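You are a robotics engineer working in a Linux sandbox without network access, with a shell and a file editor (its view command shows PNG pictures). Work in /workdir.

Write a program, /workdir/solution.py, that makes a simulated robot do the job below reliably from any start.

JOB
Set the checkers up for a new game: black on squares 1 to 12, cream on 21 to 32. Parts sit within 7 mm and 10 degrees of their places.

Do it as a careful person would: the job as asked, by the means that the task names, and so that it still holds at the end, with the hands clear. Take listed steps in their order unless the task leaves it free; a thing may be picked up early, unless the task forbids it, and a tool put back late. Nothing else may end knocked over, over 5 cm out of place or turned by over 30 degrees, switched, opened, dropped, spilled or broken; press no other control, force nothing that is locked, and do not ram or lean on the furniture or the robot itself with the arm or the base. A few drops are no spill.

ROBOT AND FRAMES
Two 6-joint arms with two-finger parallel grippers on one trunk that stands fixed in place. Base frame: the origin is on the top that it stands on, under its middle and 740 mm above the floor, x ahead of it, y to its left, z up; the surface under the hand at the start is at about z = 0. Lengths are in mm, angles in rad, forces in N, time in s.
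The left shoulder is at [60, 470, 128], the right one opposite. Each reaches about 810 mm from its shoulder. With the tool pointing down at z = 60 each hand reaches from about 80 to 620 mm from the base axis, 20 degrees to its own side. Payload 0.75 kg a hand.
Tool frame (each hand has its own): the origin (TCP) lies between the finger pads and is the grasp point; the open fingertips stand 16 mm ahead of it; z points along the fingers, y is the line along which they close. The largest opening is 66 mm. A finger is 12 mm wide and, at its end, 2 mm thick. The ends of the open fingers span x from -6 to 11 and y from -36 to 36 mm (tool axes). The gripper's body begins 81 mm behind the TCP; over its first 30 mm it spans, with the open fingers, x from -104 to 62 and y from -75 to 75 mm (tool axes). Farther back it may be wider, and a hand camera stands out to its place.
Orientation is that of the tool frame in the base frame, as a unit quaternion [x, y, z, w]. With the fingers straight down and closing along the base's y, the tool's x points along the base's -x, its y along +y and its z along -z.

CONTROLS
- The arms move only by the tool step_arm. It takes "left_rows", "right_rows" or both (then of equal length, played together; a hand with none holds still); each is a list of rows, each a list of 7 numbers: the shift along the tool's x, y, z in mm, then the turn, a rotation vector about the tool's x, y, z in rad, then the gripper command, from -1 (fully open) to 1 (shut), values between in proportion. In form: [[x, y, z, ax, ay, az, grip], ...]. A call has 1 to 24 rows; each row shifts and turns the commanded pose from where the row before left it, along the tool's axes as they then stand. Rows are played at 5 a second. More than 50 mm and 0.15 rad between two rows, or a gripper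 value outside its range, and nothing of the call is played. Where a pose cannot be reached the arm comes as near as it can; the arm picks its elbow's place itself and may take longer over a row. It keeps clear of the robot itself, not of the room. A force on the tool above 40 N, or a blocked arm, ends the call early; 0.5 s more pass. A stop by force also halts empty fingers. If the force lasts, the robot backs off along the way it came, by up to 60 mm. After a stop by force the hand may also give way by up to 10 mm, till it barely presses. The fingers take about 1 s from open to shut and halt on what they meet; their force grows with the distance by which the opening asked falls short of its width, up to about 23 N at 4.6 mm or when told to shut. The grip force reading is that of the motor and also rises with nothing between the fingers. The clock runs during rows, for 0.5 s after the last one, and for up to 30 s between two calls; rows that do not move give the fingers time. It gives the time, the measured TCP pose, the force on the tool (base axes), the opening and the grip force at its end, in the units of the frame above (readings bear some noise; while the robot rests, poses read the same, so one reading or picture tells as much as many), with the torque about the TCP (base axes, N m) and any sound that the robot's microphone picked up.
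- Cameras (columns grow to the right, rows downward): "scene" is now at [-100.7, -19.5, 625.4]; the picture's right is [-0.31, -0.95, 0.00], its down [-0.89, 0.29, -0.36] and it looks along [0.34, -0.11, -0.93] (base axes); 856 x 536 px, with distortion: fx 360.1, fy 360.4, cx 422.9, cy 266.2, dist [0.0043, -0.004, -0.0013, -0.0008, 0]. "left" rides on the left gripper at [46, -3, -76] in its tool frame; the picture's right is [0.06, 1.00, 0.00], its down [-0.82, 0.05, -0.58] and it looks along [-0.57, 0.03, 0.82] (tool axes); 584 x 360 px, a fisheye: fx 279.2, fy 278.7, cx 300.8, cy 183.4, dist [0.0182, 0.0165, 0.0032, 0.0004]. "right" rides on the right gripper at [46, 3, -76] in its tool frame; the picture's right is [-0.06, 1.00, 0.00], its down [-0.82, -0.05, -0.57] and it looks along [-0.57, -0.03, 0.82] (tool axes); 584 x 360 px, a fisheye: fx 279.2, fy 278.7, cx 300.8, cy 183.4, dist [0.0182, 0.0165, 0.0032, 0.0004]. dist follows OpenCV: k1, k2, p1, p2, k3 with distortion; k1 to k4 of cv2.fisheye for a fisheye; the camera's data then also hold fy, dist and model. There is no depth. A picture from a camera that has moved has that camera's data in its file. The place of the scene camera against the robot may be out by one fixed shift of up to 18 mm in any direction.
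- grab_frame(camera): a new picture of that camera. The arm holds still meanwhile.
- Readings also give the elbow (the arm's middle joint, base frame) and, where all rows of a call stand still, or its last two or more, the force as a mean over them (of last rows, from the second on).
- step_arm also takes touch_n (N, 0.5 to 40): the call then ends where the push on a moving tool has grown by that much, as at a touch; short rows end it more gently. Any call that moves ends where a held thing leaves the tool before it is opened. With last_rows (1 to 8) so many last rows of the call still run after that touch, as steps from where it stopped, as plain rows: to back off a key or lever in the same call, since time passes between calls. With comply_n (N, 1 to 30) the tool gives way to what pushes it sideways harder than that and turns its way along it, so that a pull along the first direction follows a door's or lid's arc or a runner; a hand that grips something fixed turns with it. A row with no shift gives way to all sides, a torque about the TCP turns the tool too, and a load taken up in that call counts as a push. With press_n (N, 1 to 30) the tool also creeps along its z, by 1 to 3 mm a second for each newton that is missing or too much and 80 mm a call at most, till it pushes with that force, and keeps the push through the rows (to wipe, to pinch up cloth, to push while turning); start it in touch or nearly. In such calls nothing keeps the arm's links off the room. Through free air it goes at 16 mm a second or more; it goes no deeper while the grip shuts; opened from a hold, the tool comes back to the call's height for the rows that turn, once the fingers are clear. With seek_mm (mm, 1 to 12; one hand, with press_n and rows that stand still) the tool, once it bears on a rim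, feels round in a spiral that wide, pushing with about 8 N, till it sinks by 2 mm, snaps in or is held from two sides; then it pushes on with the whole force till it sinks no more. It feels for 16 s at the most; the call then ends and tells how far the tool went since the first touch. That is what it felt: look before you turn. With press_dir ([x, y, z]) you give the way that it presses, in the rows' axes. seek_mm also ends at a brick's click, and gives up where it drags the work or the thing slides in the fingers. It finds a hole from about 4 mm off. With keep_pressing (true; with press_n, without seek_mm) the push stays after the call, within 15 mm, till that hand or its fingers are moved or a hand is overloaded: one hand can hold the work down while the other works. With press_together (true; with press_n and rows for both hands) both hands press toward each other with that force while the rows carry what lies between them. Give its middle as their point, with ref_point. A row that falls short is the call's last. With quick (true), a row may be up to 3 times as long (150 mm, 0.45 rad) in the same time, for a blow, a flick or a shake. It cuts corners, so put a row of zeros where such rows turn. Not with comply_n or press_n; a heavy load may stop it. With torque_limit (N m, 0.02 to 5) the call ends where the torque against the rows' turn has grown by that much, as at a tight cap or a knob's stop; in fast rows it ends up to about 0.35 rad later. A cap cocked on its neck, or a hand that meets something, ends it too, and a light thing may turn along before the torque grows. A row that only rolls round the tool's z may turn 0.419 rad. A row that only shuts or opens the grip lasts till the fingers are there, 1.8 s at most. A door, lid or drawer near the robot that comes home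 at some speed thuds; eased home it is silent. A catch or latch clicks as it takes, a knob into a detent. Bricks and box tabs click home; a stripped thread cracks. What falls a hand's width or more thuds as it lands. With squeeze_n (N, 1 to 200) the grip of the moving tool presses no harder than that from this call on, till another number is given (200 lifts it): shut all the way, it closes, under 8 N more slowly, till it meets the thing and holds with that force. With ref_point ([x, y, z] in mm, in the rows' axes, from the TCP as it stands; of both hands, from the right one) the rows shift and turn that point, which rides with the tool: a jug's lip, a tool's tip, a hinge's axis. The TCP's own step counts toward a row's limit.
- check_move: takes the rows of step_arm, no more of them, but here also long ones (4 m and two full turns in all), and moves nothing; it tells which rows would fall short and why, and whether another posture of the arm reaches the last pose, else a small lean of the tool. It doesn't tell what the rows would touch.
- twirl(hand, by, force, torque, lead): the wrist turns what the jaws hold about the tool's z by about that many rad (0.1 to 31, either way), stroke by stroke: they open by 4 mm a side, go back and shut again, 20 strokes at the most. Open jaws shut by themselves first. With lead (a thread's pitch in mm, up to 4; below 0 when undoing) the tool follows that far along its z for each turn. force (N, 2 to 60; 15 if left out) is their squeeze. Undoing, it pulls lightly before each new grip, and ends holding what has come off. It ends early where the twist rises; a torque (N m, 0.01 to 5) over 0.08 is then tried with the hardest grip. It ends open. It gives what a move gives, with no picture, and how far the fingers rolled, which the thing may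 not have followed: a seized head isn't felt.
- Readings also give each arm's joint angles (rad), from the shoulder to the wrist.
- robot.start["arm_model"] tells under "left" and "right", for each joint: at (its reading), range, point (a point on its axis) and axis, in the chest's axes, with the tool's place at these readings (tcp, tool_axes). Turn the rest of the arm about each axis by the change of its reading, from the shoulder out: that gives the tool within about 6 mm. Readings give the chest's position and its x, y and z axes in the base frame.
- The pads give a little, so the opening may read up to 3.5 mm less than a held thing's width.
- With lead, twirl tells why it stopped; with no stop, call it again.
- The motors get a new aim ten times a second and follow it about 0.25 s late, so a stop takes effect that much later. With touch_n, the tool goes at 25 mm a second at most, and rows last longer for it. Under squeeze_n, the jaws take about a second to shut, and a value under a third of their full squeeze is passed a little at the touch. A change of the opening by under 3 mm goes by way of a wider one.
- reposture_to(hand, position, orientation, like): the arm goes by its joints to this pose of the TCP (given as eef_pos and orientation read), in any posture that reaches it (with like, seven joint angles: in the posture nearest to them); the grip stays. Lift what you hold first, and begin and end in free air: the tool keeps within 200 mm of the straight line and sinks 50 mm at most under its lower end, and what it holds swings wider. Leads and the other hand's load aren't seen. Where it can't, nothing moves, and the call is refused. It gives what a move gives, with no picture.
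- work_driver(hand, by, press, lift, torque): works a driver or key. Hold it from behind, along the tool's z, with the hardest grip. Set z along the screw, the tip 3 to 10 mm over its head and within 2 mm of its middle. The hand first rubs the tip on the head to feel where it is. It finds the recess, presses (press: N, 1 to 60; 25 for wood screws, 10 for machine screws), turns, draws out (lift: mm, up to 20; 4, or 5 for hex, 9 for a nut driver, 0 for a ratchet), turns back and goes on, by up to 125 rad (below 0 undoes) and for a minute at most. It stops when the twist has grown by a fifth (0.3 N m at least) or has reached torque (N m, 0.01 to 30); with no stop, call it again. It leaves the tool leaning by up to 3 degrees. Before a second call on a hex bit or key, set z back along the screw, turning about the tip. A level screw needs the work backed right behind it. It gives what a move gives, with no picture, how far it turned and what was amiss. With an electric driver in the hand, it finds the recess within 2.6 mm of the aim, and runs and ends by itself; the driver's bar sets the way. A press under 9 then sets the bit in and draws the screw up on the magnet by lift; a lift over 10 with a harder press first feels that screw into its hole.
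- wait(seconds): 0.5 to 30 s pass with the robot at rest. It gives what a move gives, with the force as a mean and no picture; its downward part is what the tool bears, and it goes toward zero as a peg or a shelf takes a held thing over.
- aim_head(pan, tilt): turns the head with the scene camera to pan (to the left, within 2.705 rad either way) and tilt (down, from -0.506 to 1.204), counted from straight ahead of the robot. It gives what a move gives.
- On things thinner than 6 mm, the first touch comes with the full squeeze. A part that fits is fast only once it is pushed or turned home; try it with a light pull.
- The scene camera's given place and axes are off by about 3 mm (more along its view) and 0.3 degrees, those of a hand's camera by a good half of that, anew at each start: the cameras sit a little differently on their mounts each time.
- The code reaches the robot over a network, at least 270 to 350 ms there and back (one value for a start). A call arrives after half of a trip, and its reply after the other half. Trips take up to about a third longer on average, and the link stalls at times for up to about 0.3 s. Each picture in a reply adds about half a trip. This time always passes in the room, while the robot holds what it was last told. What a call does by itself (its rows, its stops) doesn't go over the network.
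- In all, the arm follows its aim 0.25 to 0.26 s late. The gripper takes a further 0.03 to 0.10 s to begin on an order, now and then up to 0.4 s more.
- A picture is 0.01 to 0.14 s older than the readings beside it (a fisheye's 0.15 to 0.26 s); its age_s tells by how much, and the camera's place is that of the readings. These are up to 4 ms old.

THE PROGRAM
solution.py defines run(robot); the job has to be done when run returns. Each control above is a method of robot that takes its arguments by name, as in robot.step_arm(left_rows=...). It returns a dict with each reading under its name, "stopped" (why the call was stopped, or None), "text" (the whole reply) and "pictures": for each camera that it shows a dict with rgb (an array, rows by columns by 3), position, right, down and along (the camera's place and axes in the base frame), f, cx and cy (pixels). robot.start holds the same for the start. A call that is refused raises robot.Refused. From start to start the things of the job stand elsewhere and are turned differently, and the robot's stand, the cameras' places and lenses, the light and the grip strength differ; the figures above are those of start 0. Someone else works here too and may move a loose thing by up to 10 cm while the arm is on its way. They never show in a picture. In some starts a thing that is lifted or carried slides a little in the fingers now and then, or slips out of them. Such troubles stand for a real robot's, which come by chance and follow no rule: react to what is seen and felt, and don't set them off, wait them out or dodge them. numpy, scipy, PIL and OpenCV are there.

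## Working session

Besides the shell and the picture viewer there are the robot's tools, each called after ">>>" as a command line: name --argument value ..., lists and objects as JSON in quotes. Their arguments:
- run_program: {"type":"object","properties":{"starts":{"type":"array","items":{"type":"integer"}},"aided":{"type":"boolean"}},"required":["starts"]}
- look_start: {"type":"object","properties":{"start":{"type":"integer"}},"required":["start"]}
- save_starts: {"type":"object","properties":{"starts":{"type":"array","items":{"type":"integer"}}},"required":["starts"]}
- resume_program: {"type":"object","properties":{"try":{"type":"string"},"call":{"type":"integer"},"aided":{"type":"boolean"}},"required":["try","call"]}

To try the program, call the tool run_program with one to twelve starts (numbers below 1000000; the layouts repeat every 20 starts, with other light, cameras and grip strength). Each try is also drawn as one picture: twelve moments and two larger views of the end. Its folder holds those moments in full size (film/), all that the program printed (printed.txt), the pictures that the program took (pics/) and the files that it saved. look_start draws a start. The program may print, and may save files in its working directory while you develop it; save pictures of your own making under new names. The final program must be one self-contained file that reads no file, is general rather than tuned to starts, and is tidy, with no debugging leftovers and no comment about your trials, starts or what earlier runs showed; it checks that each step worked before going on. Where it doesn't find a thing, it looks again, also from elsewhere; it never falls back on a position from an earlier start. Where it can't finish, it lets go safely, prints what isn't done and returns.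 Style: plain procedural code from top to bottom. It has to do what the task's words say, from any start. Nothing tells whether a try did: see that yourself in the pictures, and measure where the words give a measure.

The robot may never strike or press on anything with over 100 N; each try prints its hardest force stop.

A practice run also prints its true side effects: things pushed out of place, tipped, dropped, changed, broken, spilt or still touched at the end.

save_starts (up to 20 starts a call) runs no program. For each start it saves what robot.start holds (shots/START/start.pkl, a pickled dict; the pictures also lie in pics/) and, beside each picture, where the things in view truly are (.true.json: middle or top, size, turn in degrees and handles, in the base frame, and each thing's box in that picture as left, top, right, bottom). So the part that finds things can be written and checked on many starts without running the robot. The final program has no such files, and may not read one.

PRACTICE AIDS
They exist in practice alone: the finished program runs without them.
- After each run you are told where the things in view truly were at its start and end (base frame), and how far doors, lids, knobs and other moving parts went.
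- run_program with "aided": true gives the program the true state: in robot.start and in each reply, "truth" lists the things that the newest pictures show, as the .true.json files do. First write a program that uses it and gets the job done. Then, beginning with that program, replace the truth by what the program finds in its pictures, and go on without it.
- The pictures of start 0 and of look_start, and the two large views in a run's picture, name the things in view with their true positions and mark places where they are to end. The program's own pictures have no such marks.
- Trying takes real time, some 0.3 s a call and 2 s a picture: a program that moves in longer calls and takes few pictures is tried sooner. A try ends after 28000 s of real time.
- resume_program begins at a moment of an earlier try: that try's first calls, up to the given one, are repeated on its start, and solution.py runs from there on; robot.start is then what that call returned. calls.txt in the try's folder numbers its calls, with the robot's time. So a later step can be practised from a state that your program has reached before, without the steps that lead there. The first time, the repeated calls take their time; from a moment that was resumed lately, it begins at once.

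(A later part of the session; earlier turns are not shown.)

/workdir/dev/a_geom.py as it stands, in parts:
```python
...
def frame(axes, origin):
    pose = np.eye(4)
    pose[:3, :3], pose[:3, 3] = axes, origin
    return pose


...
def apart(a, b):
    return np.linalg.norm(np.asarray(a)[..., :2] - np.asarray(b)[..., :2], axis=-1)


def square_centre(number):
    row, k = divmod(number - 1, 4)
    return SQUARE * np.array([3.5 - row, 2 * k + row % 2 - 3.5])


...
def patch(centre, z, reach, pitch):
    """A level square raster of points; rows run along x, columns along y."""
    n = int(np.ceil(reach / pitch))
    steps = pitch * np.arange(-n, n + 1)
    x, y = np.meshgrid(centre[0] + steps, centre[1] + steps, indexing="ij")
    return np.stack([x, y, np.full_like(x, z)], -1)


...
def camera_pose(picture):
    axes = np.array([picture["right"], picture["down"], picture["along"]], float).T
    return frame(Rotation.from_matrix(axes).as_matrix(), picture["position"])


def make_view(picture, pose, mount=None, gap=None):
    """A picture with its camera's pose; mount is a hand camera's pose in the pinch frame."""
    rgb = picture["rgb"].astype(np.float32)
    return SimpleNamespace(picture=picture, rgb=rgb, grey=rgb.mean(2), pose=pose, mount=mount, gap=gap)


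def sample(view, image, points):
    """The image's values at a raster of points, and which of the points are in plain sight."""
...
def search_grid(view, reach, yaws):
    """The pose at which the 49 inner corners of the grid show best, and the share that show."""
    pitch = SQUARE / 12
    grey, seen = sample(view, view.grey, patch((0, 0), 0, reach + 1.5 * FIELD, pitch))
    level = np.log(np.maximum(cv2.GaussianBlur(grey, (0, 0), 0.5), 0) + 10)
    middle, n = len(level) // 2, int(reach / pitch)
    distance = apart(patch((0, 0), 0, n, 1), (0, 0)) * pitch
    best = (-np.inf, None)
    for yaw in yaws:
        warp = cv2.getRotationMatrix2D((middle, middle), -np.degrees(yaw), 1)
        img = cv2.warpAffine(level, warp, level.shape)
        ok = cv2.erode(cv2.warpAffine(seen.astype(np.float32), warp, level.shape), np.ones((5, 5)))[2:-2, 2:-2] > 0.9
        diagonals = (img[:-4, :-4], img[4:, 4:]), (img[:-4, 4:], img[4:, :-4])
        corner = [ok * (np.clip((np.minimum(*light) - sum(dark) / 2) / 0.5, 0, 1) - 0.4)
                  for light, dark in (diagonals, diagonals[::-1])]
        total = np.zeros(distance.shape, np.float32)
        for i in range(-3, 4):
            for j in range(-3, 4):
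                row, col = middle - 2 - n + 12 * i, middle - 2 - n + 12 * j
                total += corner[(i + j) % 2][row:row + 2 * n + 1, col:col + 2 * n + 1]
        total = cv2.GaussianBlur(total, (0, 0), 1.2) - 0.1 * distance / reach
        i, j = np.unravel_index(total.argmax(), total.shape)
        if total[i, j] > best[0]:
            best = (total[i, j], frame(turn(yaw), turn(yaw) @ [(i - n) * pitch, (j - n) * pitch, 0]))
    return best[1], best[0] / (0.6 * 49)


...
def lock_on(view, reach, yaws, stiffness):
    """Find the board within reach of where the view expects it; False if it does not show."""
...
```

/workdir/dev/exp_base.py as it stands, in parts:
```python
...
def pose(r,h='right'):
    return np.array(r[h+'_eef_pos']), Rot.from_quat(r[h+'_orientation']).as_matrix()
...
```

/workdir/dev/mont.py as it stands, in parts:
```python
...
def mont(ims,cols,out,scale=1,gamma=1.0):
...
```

View /tmp/a.png

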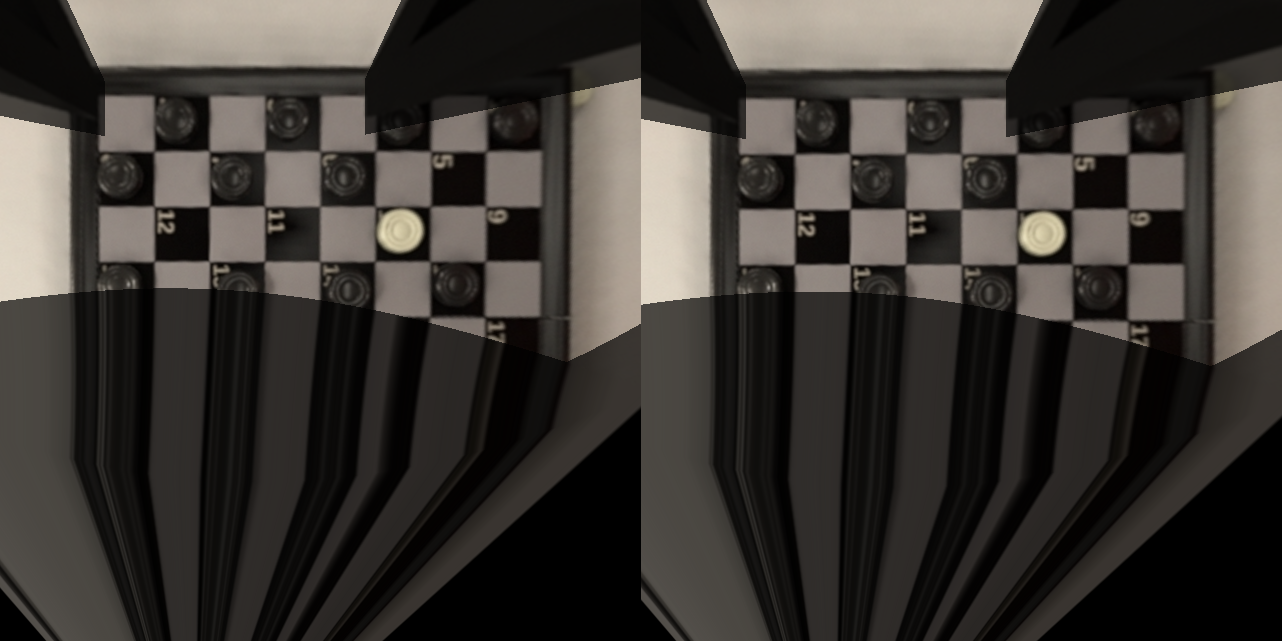

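```bash
cd /workdir && python - <<'E'
import re
s=open('dev/a_geom.py').read()
s=s.replace("""        corner = [ok * (np.clip((np.minimum(*light) - sum(dark) / 2) / 0.5, 0, 1) - 0.4)
""","""        corner = [ok * (np.clip(2 * (2 * np.minimum(*light) - np.maximum(*light)) - sum(dark), 0, 1) - 0.4)
""")
open('dev/a_geom.py','w').write(s)
E
cat > dev/relock.py <<'E'
import sys,time; sys.path.insert(0,'dev')
from a_geom import *; from mont import *
import pickle, json
np.set_printoptions(suppress=True,precision=2,linewidth=200)
D={}
for s in (0,3,5,8,10,14,16,18):
    L=pickle.load(open(f'runs/007_start{s}/log.pkl','rb'))
    # recover the camera pose as read, in the scene camera's board frame
    corr=None
    out=[]
    for i,l in enumerate(L):
        B=l['board']; m=l['mount']
        read=camera_pose(l['pic'])@np.linalg.inv(m)
        if corr is None: corr=(np.eye(3),np.zeros(3))
        prior=np.linalg.inv(B)@frame(corr[0]@read[:3,:3],read[:3,3]+corr[1])@m
        v=make_view(l['pic'],prior,m,l['gap'])
        ok=lock_on(v,40,np.radians([-5,-2.5,0,2.5,5]),10)
        jump=np.linalg.norm(v.pose[:3,3]-prior[:3,3])
        if ok and i and (jump>8 or v.quality[2]<70): 
            print('   reject',end=' '); ok=False; v.pose=prior
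        if ok:
            true=B@v.pose@np.linalg.inv(m); corr=(true[:3,:3]@read[:3,:3].T,true[:3,3]-read[:3,3])
        if not ok or jump>3: print(s,i,l['tag'],ok,v.quality,round(jump,1))
        out.append(dict(tag=l['tag'],pic=l['pic'],pose=v.pose,prior=prior,ok=ok,mount=m,gap=l['gap'],board=B,q=v.quality))
    D[s]=out
pickle.dump(D,open('dev/data.pkl','wb'))
E
time python dev/relock.py
```

```text
0 0 over True (0.47, 253, 334) 14.2
0 13 far False (0.0, 0, 336) 0.0
0 14 tips False (0.0, 0, 336) 0.0
0 15 tips False (0.0, 0, 336) 0.0
   reject 0 16 side False (0.04, 29, 34) 3.1
3 0 over True (0.43, 274, 328) 16.1
3 13 far False (0.0, 0, 336) 0.0
3 14 tips False (0.0, 0, 336) 0.0
3 15 tips False (0.0, 0, 336) 0.0
   reject 3 16 side False (0.06, 36, 41) 1.5
5 0 over True (0.42, 266, 323) 8.8
5 13 far False (0.0, 0, 336) 0.0
5 14 tips False (0.0, 0, 336) 0.0
5 15 tips False (0.0, 0, 336) 0.0
   reject 5 16 side False (0.05, 33, 38) 2.5
8 0 over True (0.45, 278, 334) 7.0
8 13 far False (0.0, 0, 336) 0.0
8 14 tips False (0.0, 0, 336) 0.0
8 15 tips False (0.0, 0, 336) 0.0
   reject 8 16 side False (0.03, 26, 32) 1.2
10 0 over True (0.46, 265, 331) 15.2
10 13 far False (0.0, 0, 336) 0.0
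10 14 tips False (0.0, 0, 336) 0.0
10 15 tips False (0.0, 0, 336) 0.0
   reject 10 16 side False (0.05, 33, 38) 0.4
14 0 over True (0.45, 277, 329) 20.4
14 4 high True (0.15, 93, 99) 3.2
14 5 high True (0.34, 214, 238) 3.1
14 13 far False (0.0, 0, 336) 0.0
14 14 tips False (0.0, 0, 336) 0.0
14 15 tips False (0.0, 0, 336) 0.0
   reject 14 16 side False (0.04, 32, 37) 6.8
14 17 hover True (0.1, 71, 81) 3.7
16 0 over True (0.43, 227, 331) 12.4
16 1 high True (0.33, 188, 275) 3.0
16 10 low True (0.28, 185, 216) 3.4
16 13 far False (0.0, 0, 336) 0.0
16 14 tips False (0.0, 0, 336) 0.0
16 15 tips False (0.0, 0, 336) 0.0
   reject 16 16 side False (0.04, 27, 34) 3.8
18 0 over True (0.45, 270, 330) 10.5
18 13 far False (0.0, 0, 336) 0.0
18 14 tips False (0.0, 0, 336) 0.0
18 15 tips False (0.0, 0, 336) 0.0
   reject 18 16 side False (0.04, 29, 35) 0.5
real	0m22.074s
user	0m16.948s
sys	0m5.271s
```

```bash
cd /workdir && cat > dev/t4.py <<'E'
import sys,time; sys.path.insert(0,'dev')
from a_geom import *; from mont import *
import pickle
np.set_printoptions(suppress=True,precision=2,linewidth=200)
D=pickle.load(open('dev/data.pkl','rb'))
def V(l): return make_view(l['pic'],l['pose'],l['mount'],l['gap'])
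ims=[]
for s in D:
    for i in (0,5,9):
        v=V(D[s][i])
        im,seen=sample(v,v.picture['rgb'][...,::-1].copy(),patch((0,0),5.5,125,0.55)); im[~seen]//=3; ims.append(im[::-1,::-1])
mont(ims[:12],3,'/tmp/a.png',gamma=0.7)
mont(ims[12:],3,'/tmp/b.png',gamma=0.7)
E
python dev/t4.py
```

```text
(no output)
```

View /tmp/a.png

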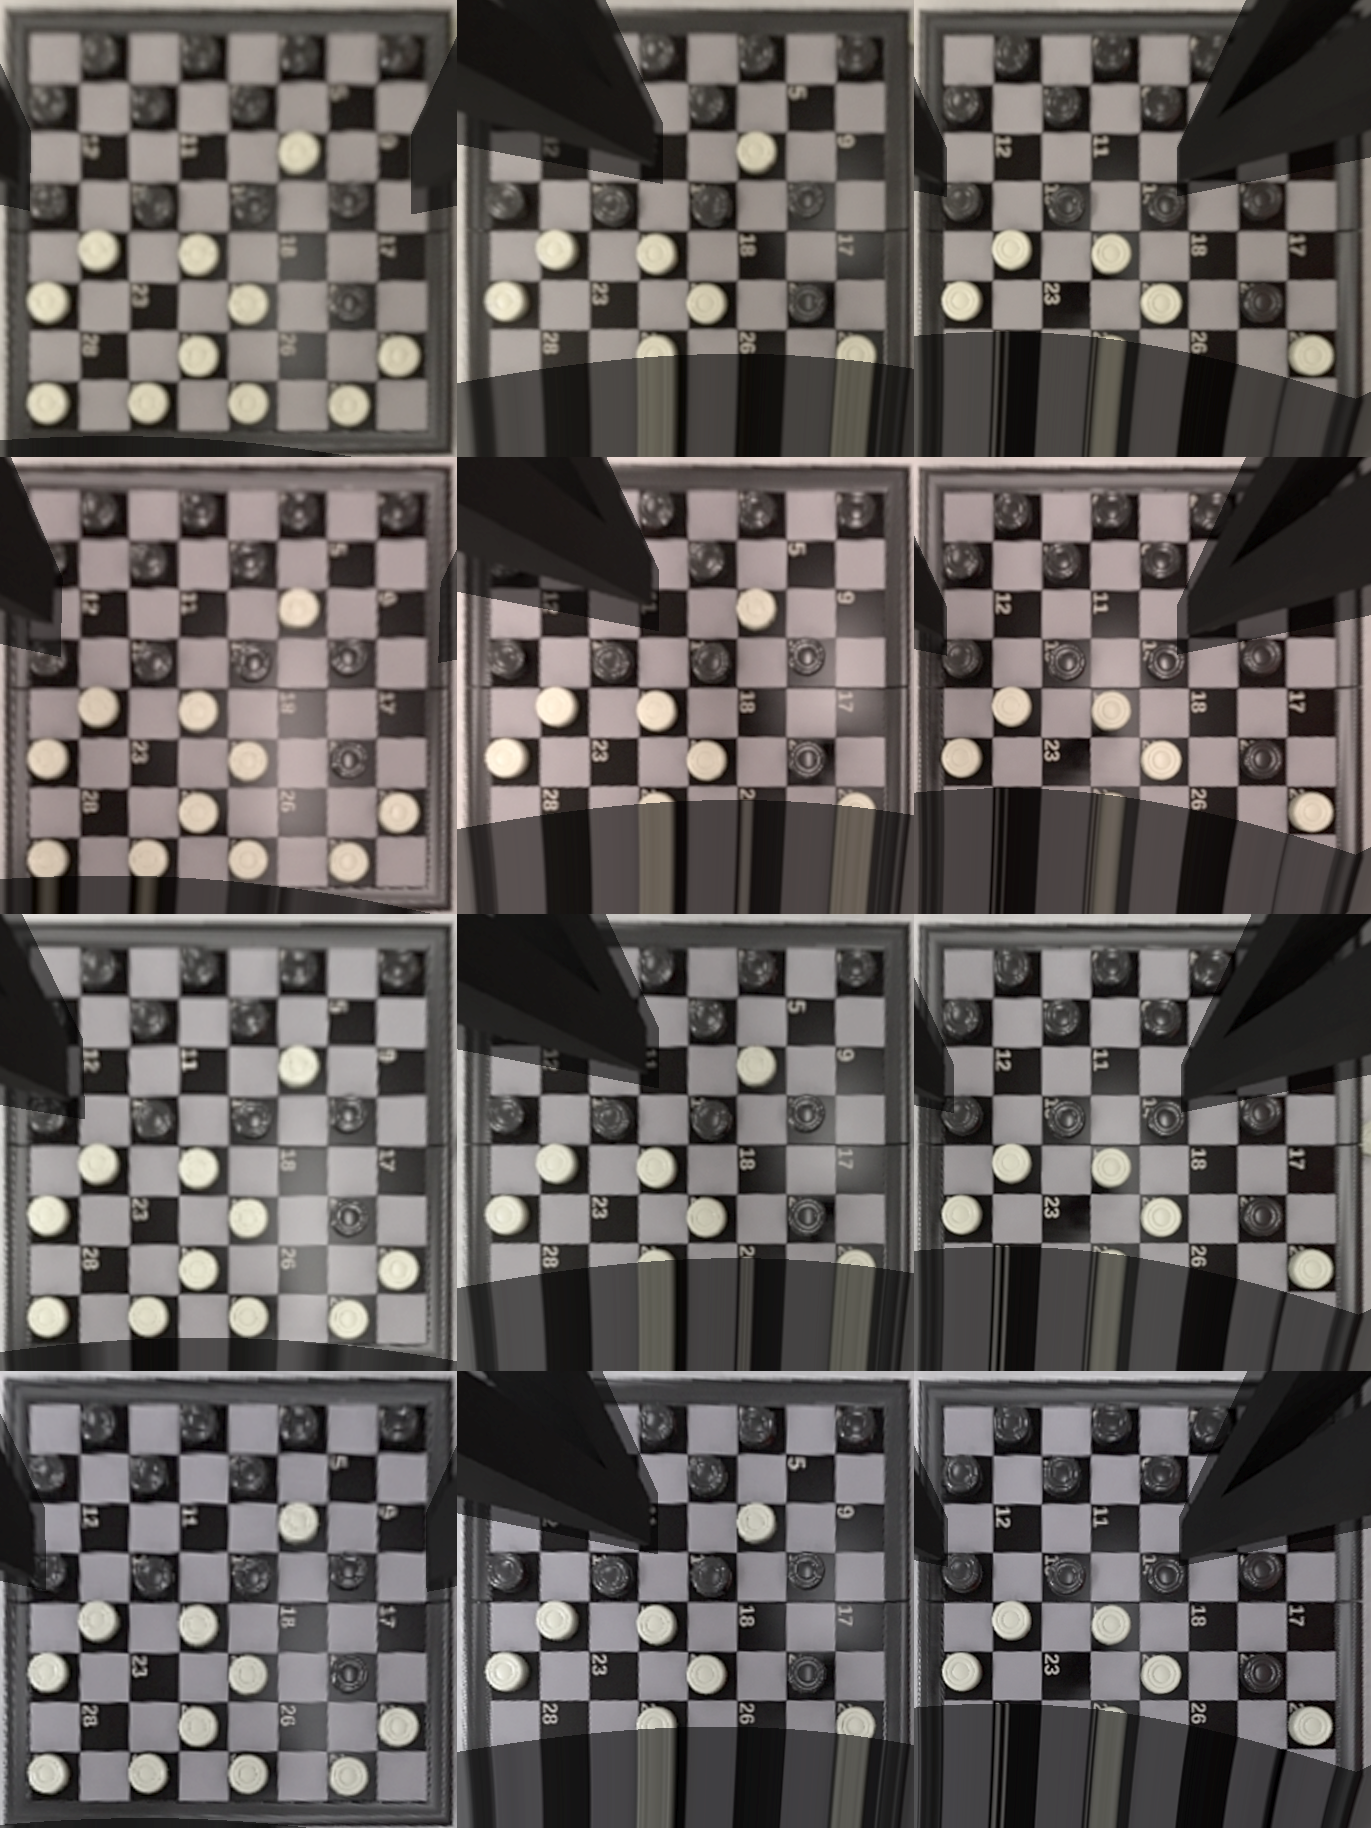

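View /tmp/b.png

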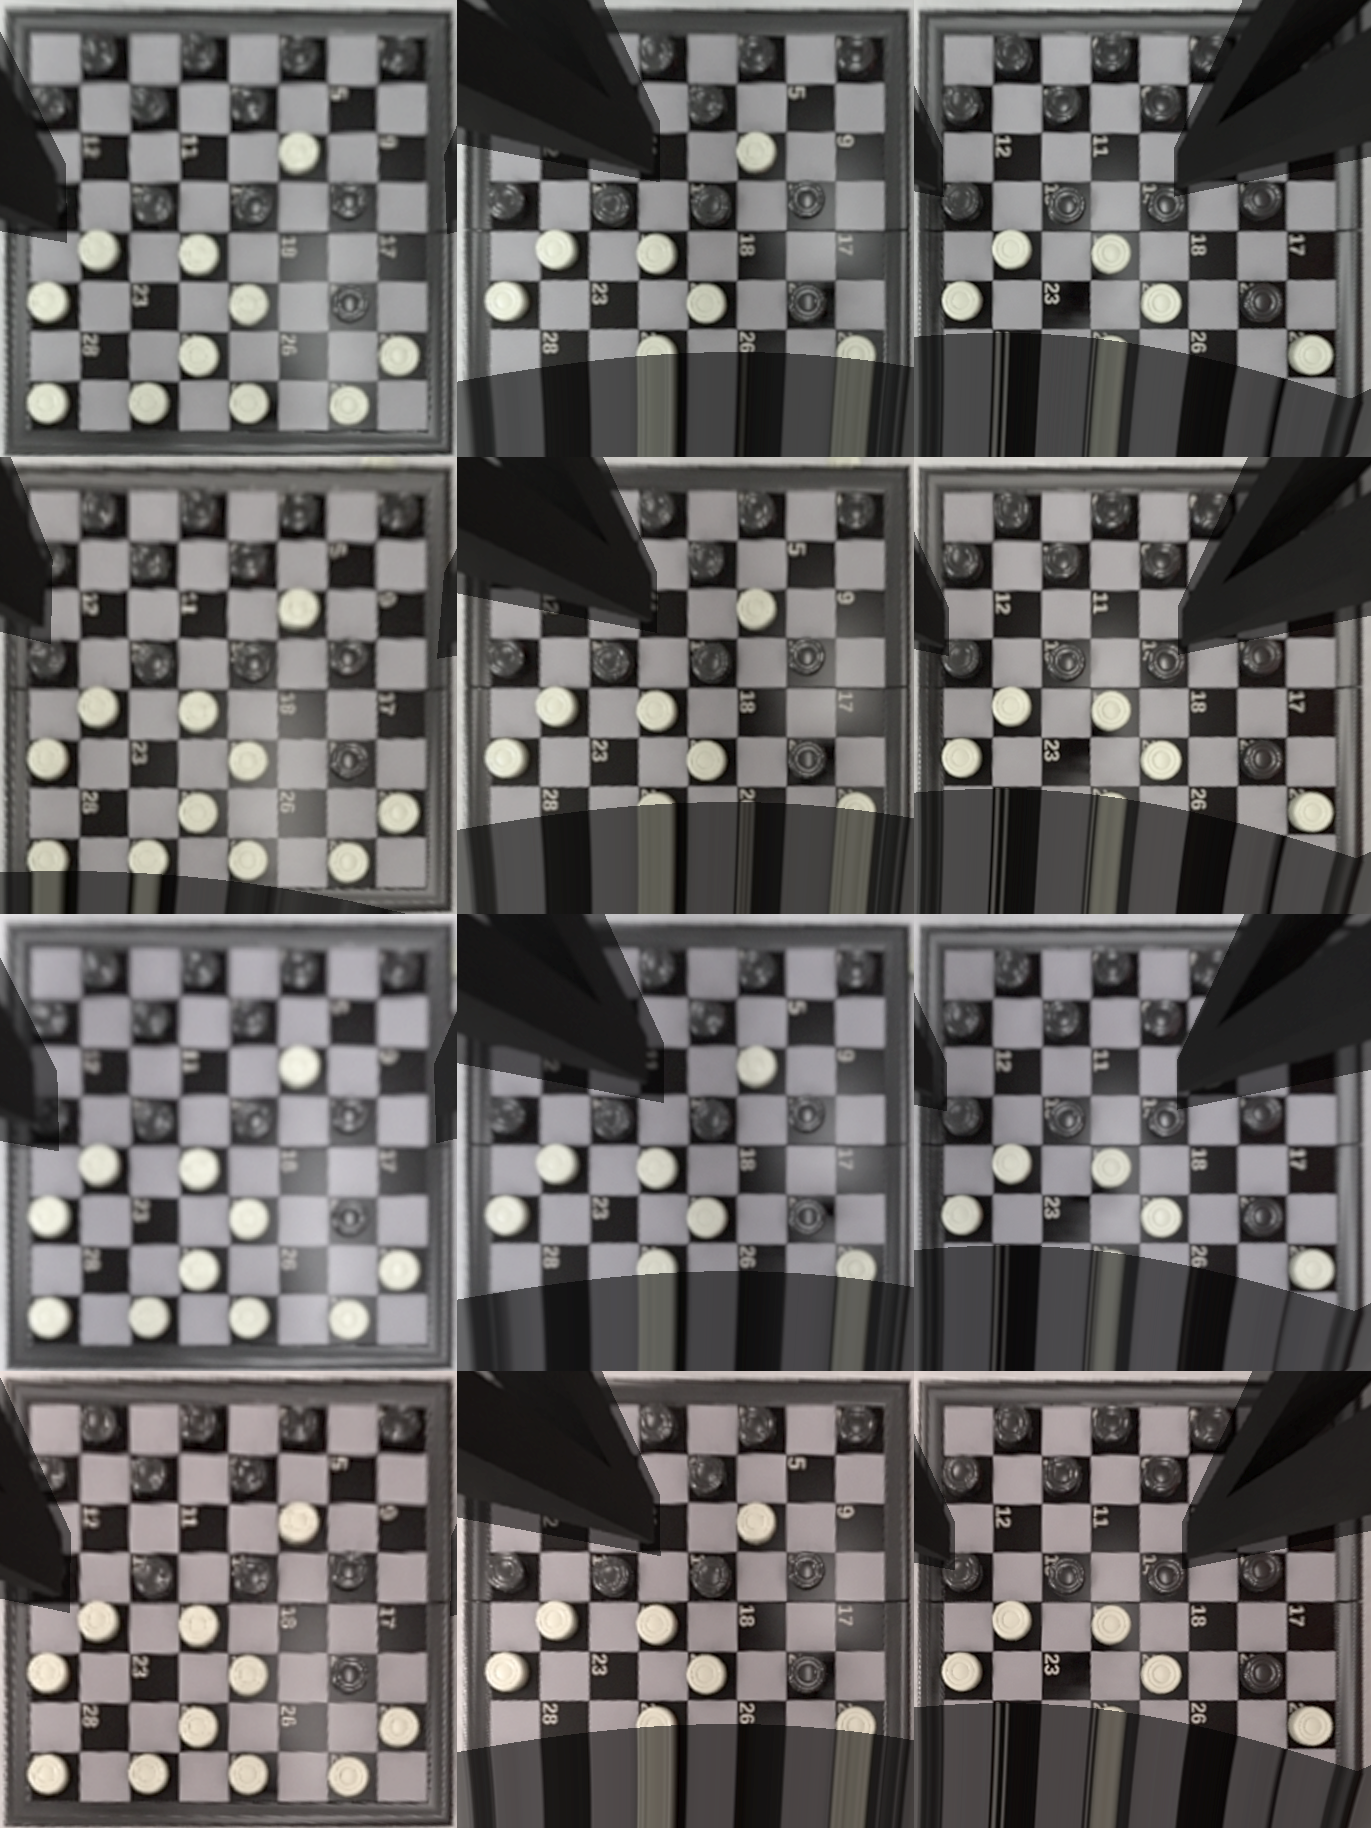

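```bash
cd /workdir && cat > dev/t5.py <<'E'
import sys,time; sys.path.insert(0,'dev')
from a_geom import *; from mont import *
import pickle
np.set_printoptions(suppress=True,precision=2,linewidth=200)
D=pickle.load(open('dev/data.pkl','rb'))
def V(l): return make_view(l['pic'],l['pose'],l['mount'],l['gap'])
BL=[1,2,3,4,6,7,8,13,14,15,16,21]; CR=[10,19,20,22,24,25,27,29,30,31,32]
P=0.5
def rings(view,pts,eps=0.02,sig=0.5,r0=2,r1=11.2,order=2):
    g,seen=sample(view,view.grey,pts)
    lv=cv2.GaussianBlur(np.log(np.maximum(g,0)+20),(0,0),sig/P)
    gx,gy=np.gradient(lv,P)
    z=(gx+1j*gy); m2=np.abs(z)**2
    z=z*z/(m2+eps**2)*seen
    o=patch((0,0),0,12,P); c=o[...,0]+1j*o[...,1]; r=np.abs(c)
    w=((r>r0)&(r<r1)).astype(np.float32); w/=w.sum()
    k=w*(c/np.maximum(r,1e-6))**2
    f=lambda a,b: cv2.filter2D(a.astype(np.float32),-1,b.astype(np.float32),borderType=cv2.BORDER_CONSTANT)
    resp=f(z.real,k.real)+f(z.imag,k.imag)
    cover=f(seen,w)
    return resp,cover,g
if __name__=='__main__':
    pts=patch((0,0),5.5,125,P)
    ims=[]
    for s in (0,3,16):
        for i in (0,5,9):
            v=V(D[s][i]); r,c,g=rings(v,pts)
            ims.append(np.clip(r*255/0.6,0,255).astype(np.uint8)[::-1,::-1])
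    mont(ims,3,'/tmp/a.png')
    for eps in (0.005,0.01,0.02,0.04):
      for sig in (0.4,0.8):
        for tags in (('over',),('high',),('low',),('hover','near','up')):
            B=[];C=[];G=[]
            for s in (0,3,10,16):
                for l in D[s]:
                    if l['tag'] not in tags: continue
                    v=V(l); r,c,g=rings(v,pts,eps,sig)
                    r=np.where((c>0.95)&(np.linalg.norm(pts-v.pose[:3,3],axis=-1)<1.5*v.pose[2,3]),r,np.nan); free=np.ones(r.shape,bool)
                    for n in BL+CR:
                        d=apart(pts,square_centre(n)); free&=d>12
                        if not np.isnan(r[d<3]).any(): (B if n in BL else C).append(r[d<3].max())
                    G.append(np.nanmax(r[free]))
            print(eps,sig,tags,'black',np.percentile(B,[0,5,50]),'cream',np.percentile(C,[0,5,50]),'ghost',np.percentile(G,[50,100]))
E
time python dev/t5.py
```

```text
0.005 0.4 ('over',) black [0.18 0.2  0.35] cream [0.46 0.51 0.61] ghost [0.36 0.4 ]
0.005 0.4 ('high',) black [0.13 0.19 0.32] cream [0.49 0.53 0.6 ] ghost [0.38 0.46]
0.005 0.4 ('low',) black [0.16 0.21 0.32] cream [0.5  0.55 0.66] ghost [0.37 0.7 ]
0.005 0.4 ('hover', 'near', 'up') black [0.21 0.29 0.62] cream [0.52 0.53 0.65] ghost [0.48 0.72]
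0.005 0.8 ('over',) black [0.19 0.21 0.36] cream [0.5  0.55 0.65] ghost [0.42 0.43]
0.005 0.8 ('high',) black [0.11 0.2  0.34] cream [0.53 0.56 0.63] ghost [0.41 0.55]
0.005 0.8 ('low',) black [0.11 0.21 0.33] cream [0.52 0.55 0.63] ghost [0.45 0.71]
0.005 0.8 ('hover', 'near', 'up') black [0.17 0.2  0.5 ] cream [0.45 0.49 0.59] ghost [0.46 0.76]
0.01 0.4 ('over',) black [0.18 0.2  0.35] cream [0.46 0.5  0.59] ghost [0.34 0.39]
0.01 0.4 ('high',) black [0.13 0.18 0.32] cream [0.48 0.51 0.58] ghost [0.36 0.44]
0.01 0.4 ('low',) black [0.16 0.21 0.32] cream [0.49 0.53 0.63] ghost [0.33 0.6 ]
0.01 0.4 ('hover', 'near', 'up') black [0.21 0.29 0.62] cream [0.51 0.52 0.63] ghost [0.46 0.69]
0.01 0.8 ('over',) black [0.19 0.21 0.36] cream [0.5  0.54 0.62] ghost [0.38 0.41]
0.01 0.8 ('high',) black [0.11 0.2  0.34] cream [0.52 0.53 0.6 ] ghost [0.38 0.54]
0.01 0.8 ('low',) black [0.11 0.21 0.33] cream [0.5  0.53 0.6 ] ghost [0.38 0.6 ]
0.01 0.8 ('hover', 'near', 'up') black [0.17 0.2  0.5 ] cream [0.45 0.49 0.57] ghost [0.43 0.73]
0.02 0.4 ('over',) black [0.18 0.2  0.34] cream [0.44 0.47 0.53] ghost [0.32 0.37]
0.02 0.4 ('high',) black [0.12 0.18 0.31] cream [0.46 0.47 0.52] ghost [0.32 0.42]
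0.02 0.4 ('low',) black [0.16 0.2  0.32] cream [0.47 0.49 0.57] ghost [0.3  0.42]
0.02 0.4 ('hover', 'near', 'up') black [0.21 0.29 0.61] cream [0.48 0.49 0.58] ghost [0.4  0.63]
0.02 0.8 ('over',) black [0.18 0.2  0.35] cream [0.48 0.51 0.56] ghost [0.34 0.39]
0.02 0.8 ('high',) black [0.11 0.19 0.33] cream [0.49 0.5  0.54] ghost [0.35 0.52]
0.02 0.8 ('low',) black [0.11 0.2  0.32] cream [0.48 0.5  0.54] ghost [0.34 0.47]
0.02 0.8 ('hover', 'near', 'up') black [0.18 0.2  0.49] cream [0.44 0.47 0.52] ghost [0.39 0.66]
0.04 0.4 ('over',) black [0.17 0.2  0.32] cream [0.42 0.43 0.46] ghost [0.3  0.34]
0.04 0.4 ('high',) black [0.11 0.17 0.3 ] cream [0.41 0.42 0.45] ghost [0.28 0.37]
0.04 0.4 ('low',) black [0.14 0.19 0.3 ] cream [0.41 0.43 0.48] ghost [0.26 0.35]
0.04 0.4 ('hover', 'near', 'up') black [0.2  0.28 0.59] cream [0.43 0.44 0.5 ] ghost [0.3  0.49]
0.04 0.8 ('over',) black [0.17 0.2  0.33] cream [0.45 0.45 0.48] ghost [0.32 0.36]
0.04 0.8 ('high',) black [0.1  0.18 0.3 ] cream [0.43 0.44 0.47] ghost [0.3  0.45]
0.04 0.8 ('low',) black [0.1  0.18 0.3 ] cream [0.43 0.44 0.47] ghost [0.29 0.4 ]
0.04 0.8 ('hover', 'near', 'up') black [0.19 0.2  0.45] cream [0.4  0.42 0.46] ghost [0.3  0.51]
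real	4m29.436s
user	4m1.090s
sys	0m22.799s
```

View /tmp/a.png

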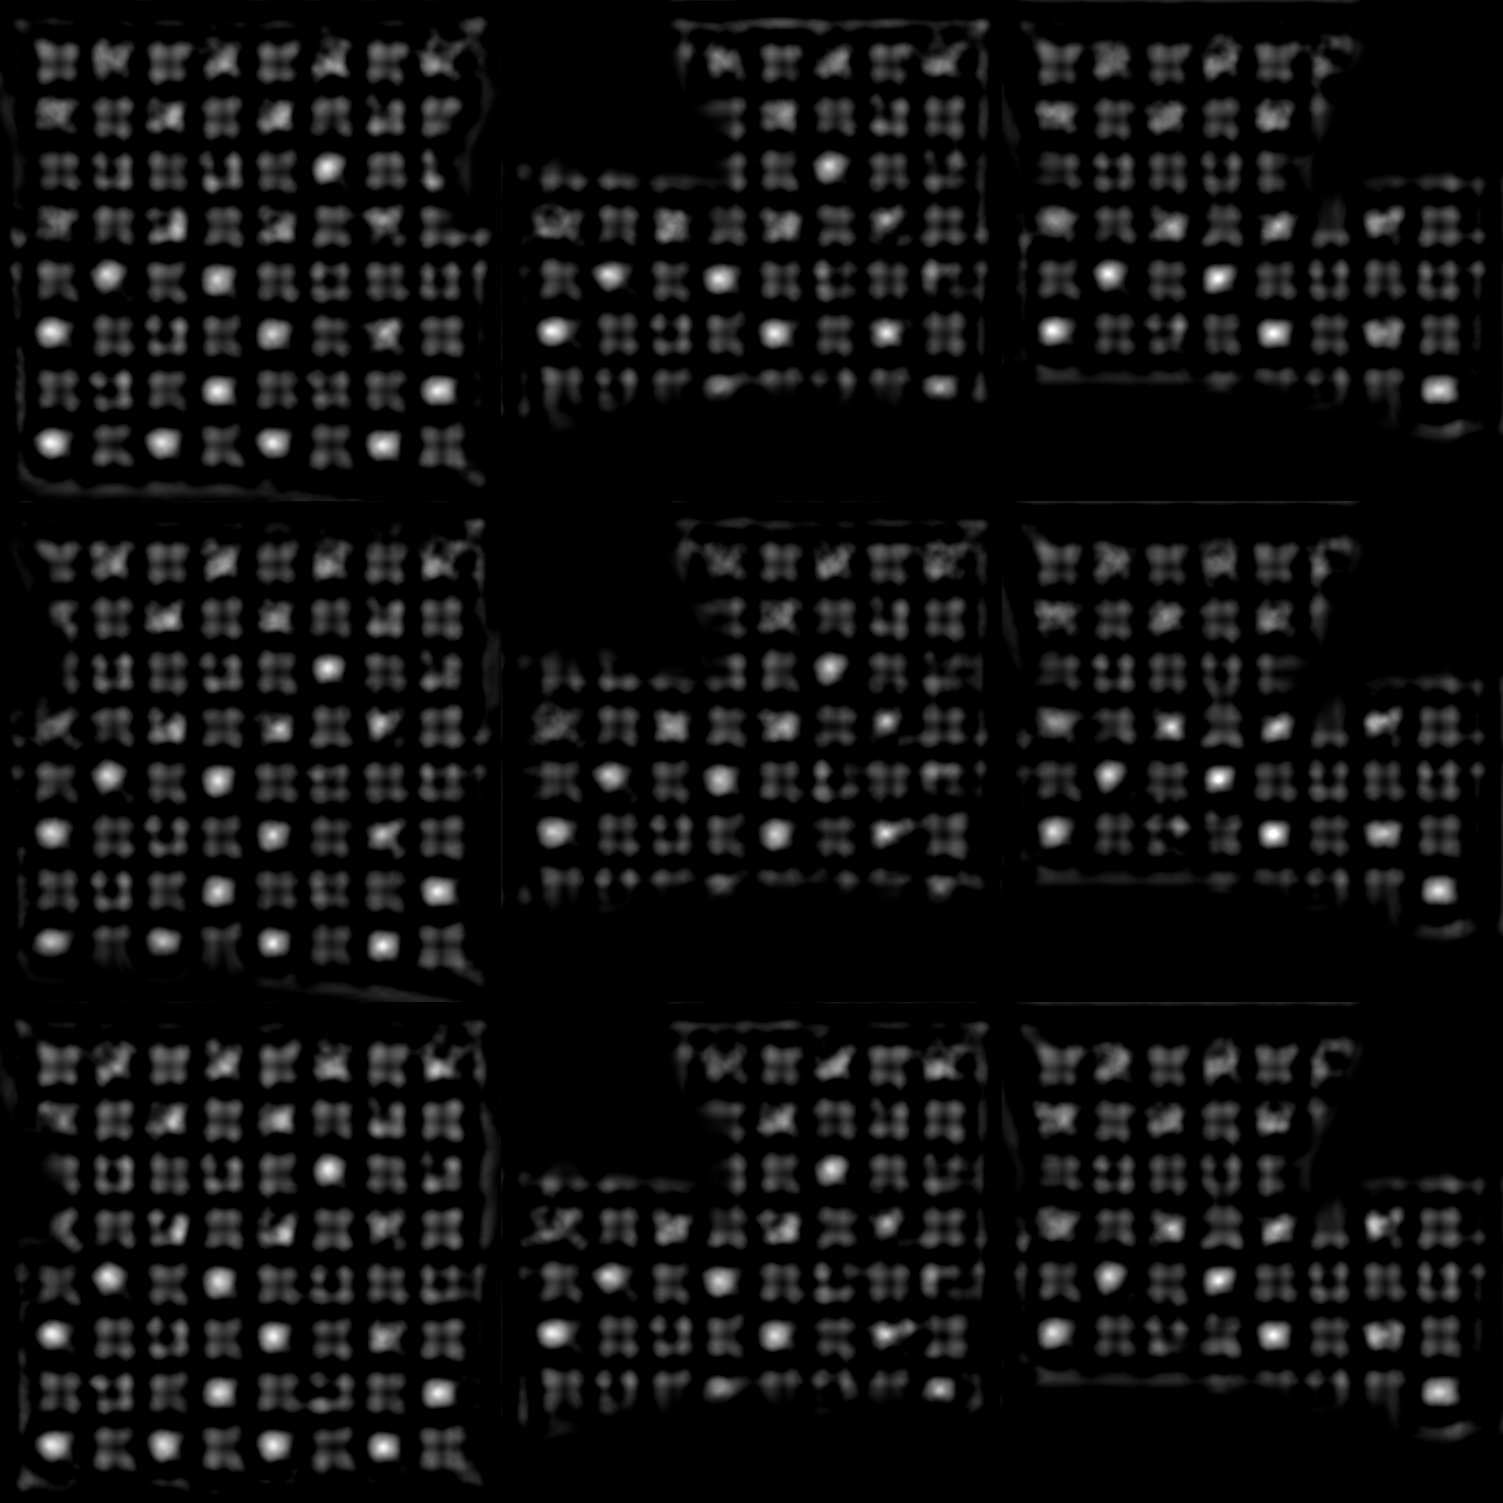

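```bash
cd /workdir && cat > dev/t6.py <<'E'
import sys,time; sys.path.insert(0,'dev')
from t5 import *
pts=patch((0,0),5.5,200,0.5)
ims=[]
for s in (0,3,16):
  for tag in ('high','low'):
    acc=0;W=0
    for l in D[s]:
        if l['tag']!=tag: continue
        v=V(l); im,seen=sample(v,v.rgb,pts)
        d=np.linalg.norm(pts-v.pose[:3,3],axis=-1)
        w=cv2.GaussianBlur(cv2.erode(seen.astype(np.float32),np.ones((13,13))),(0,0),3)*(v.pose[2,3]/d)**4
        acc=acc+im*w[...,None]; W=W+w
    ims.append(np.clip(acc/(W[...,None]+1e-6),0,255).astype(np.uint8)[::-1,::-1,::-1].copy())
mont(ims,2,'/tmp/a.png',gamma=0.7)
ims=[]
for s in (0,3,16):
    for i in (0,5,9,10,18):
        v=V(D[s][i])
        for n in (14,21,13,7):
            im,seen=sample(v,v.picture['rgb'][...,::-1].copy(),patch(square_centre(n),5.5,18,0.2)); ims.append(im[::-1,::-1])
mont(ims,10,'/tmp/b.png',gamma=0.7)
E
time python dev/t6.py
```

```text
real	0m14.707s
user	0m6.690s
sys	0m8.378s
```

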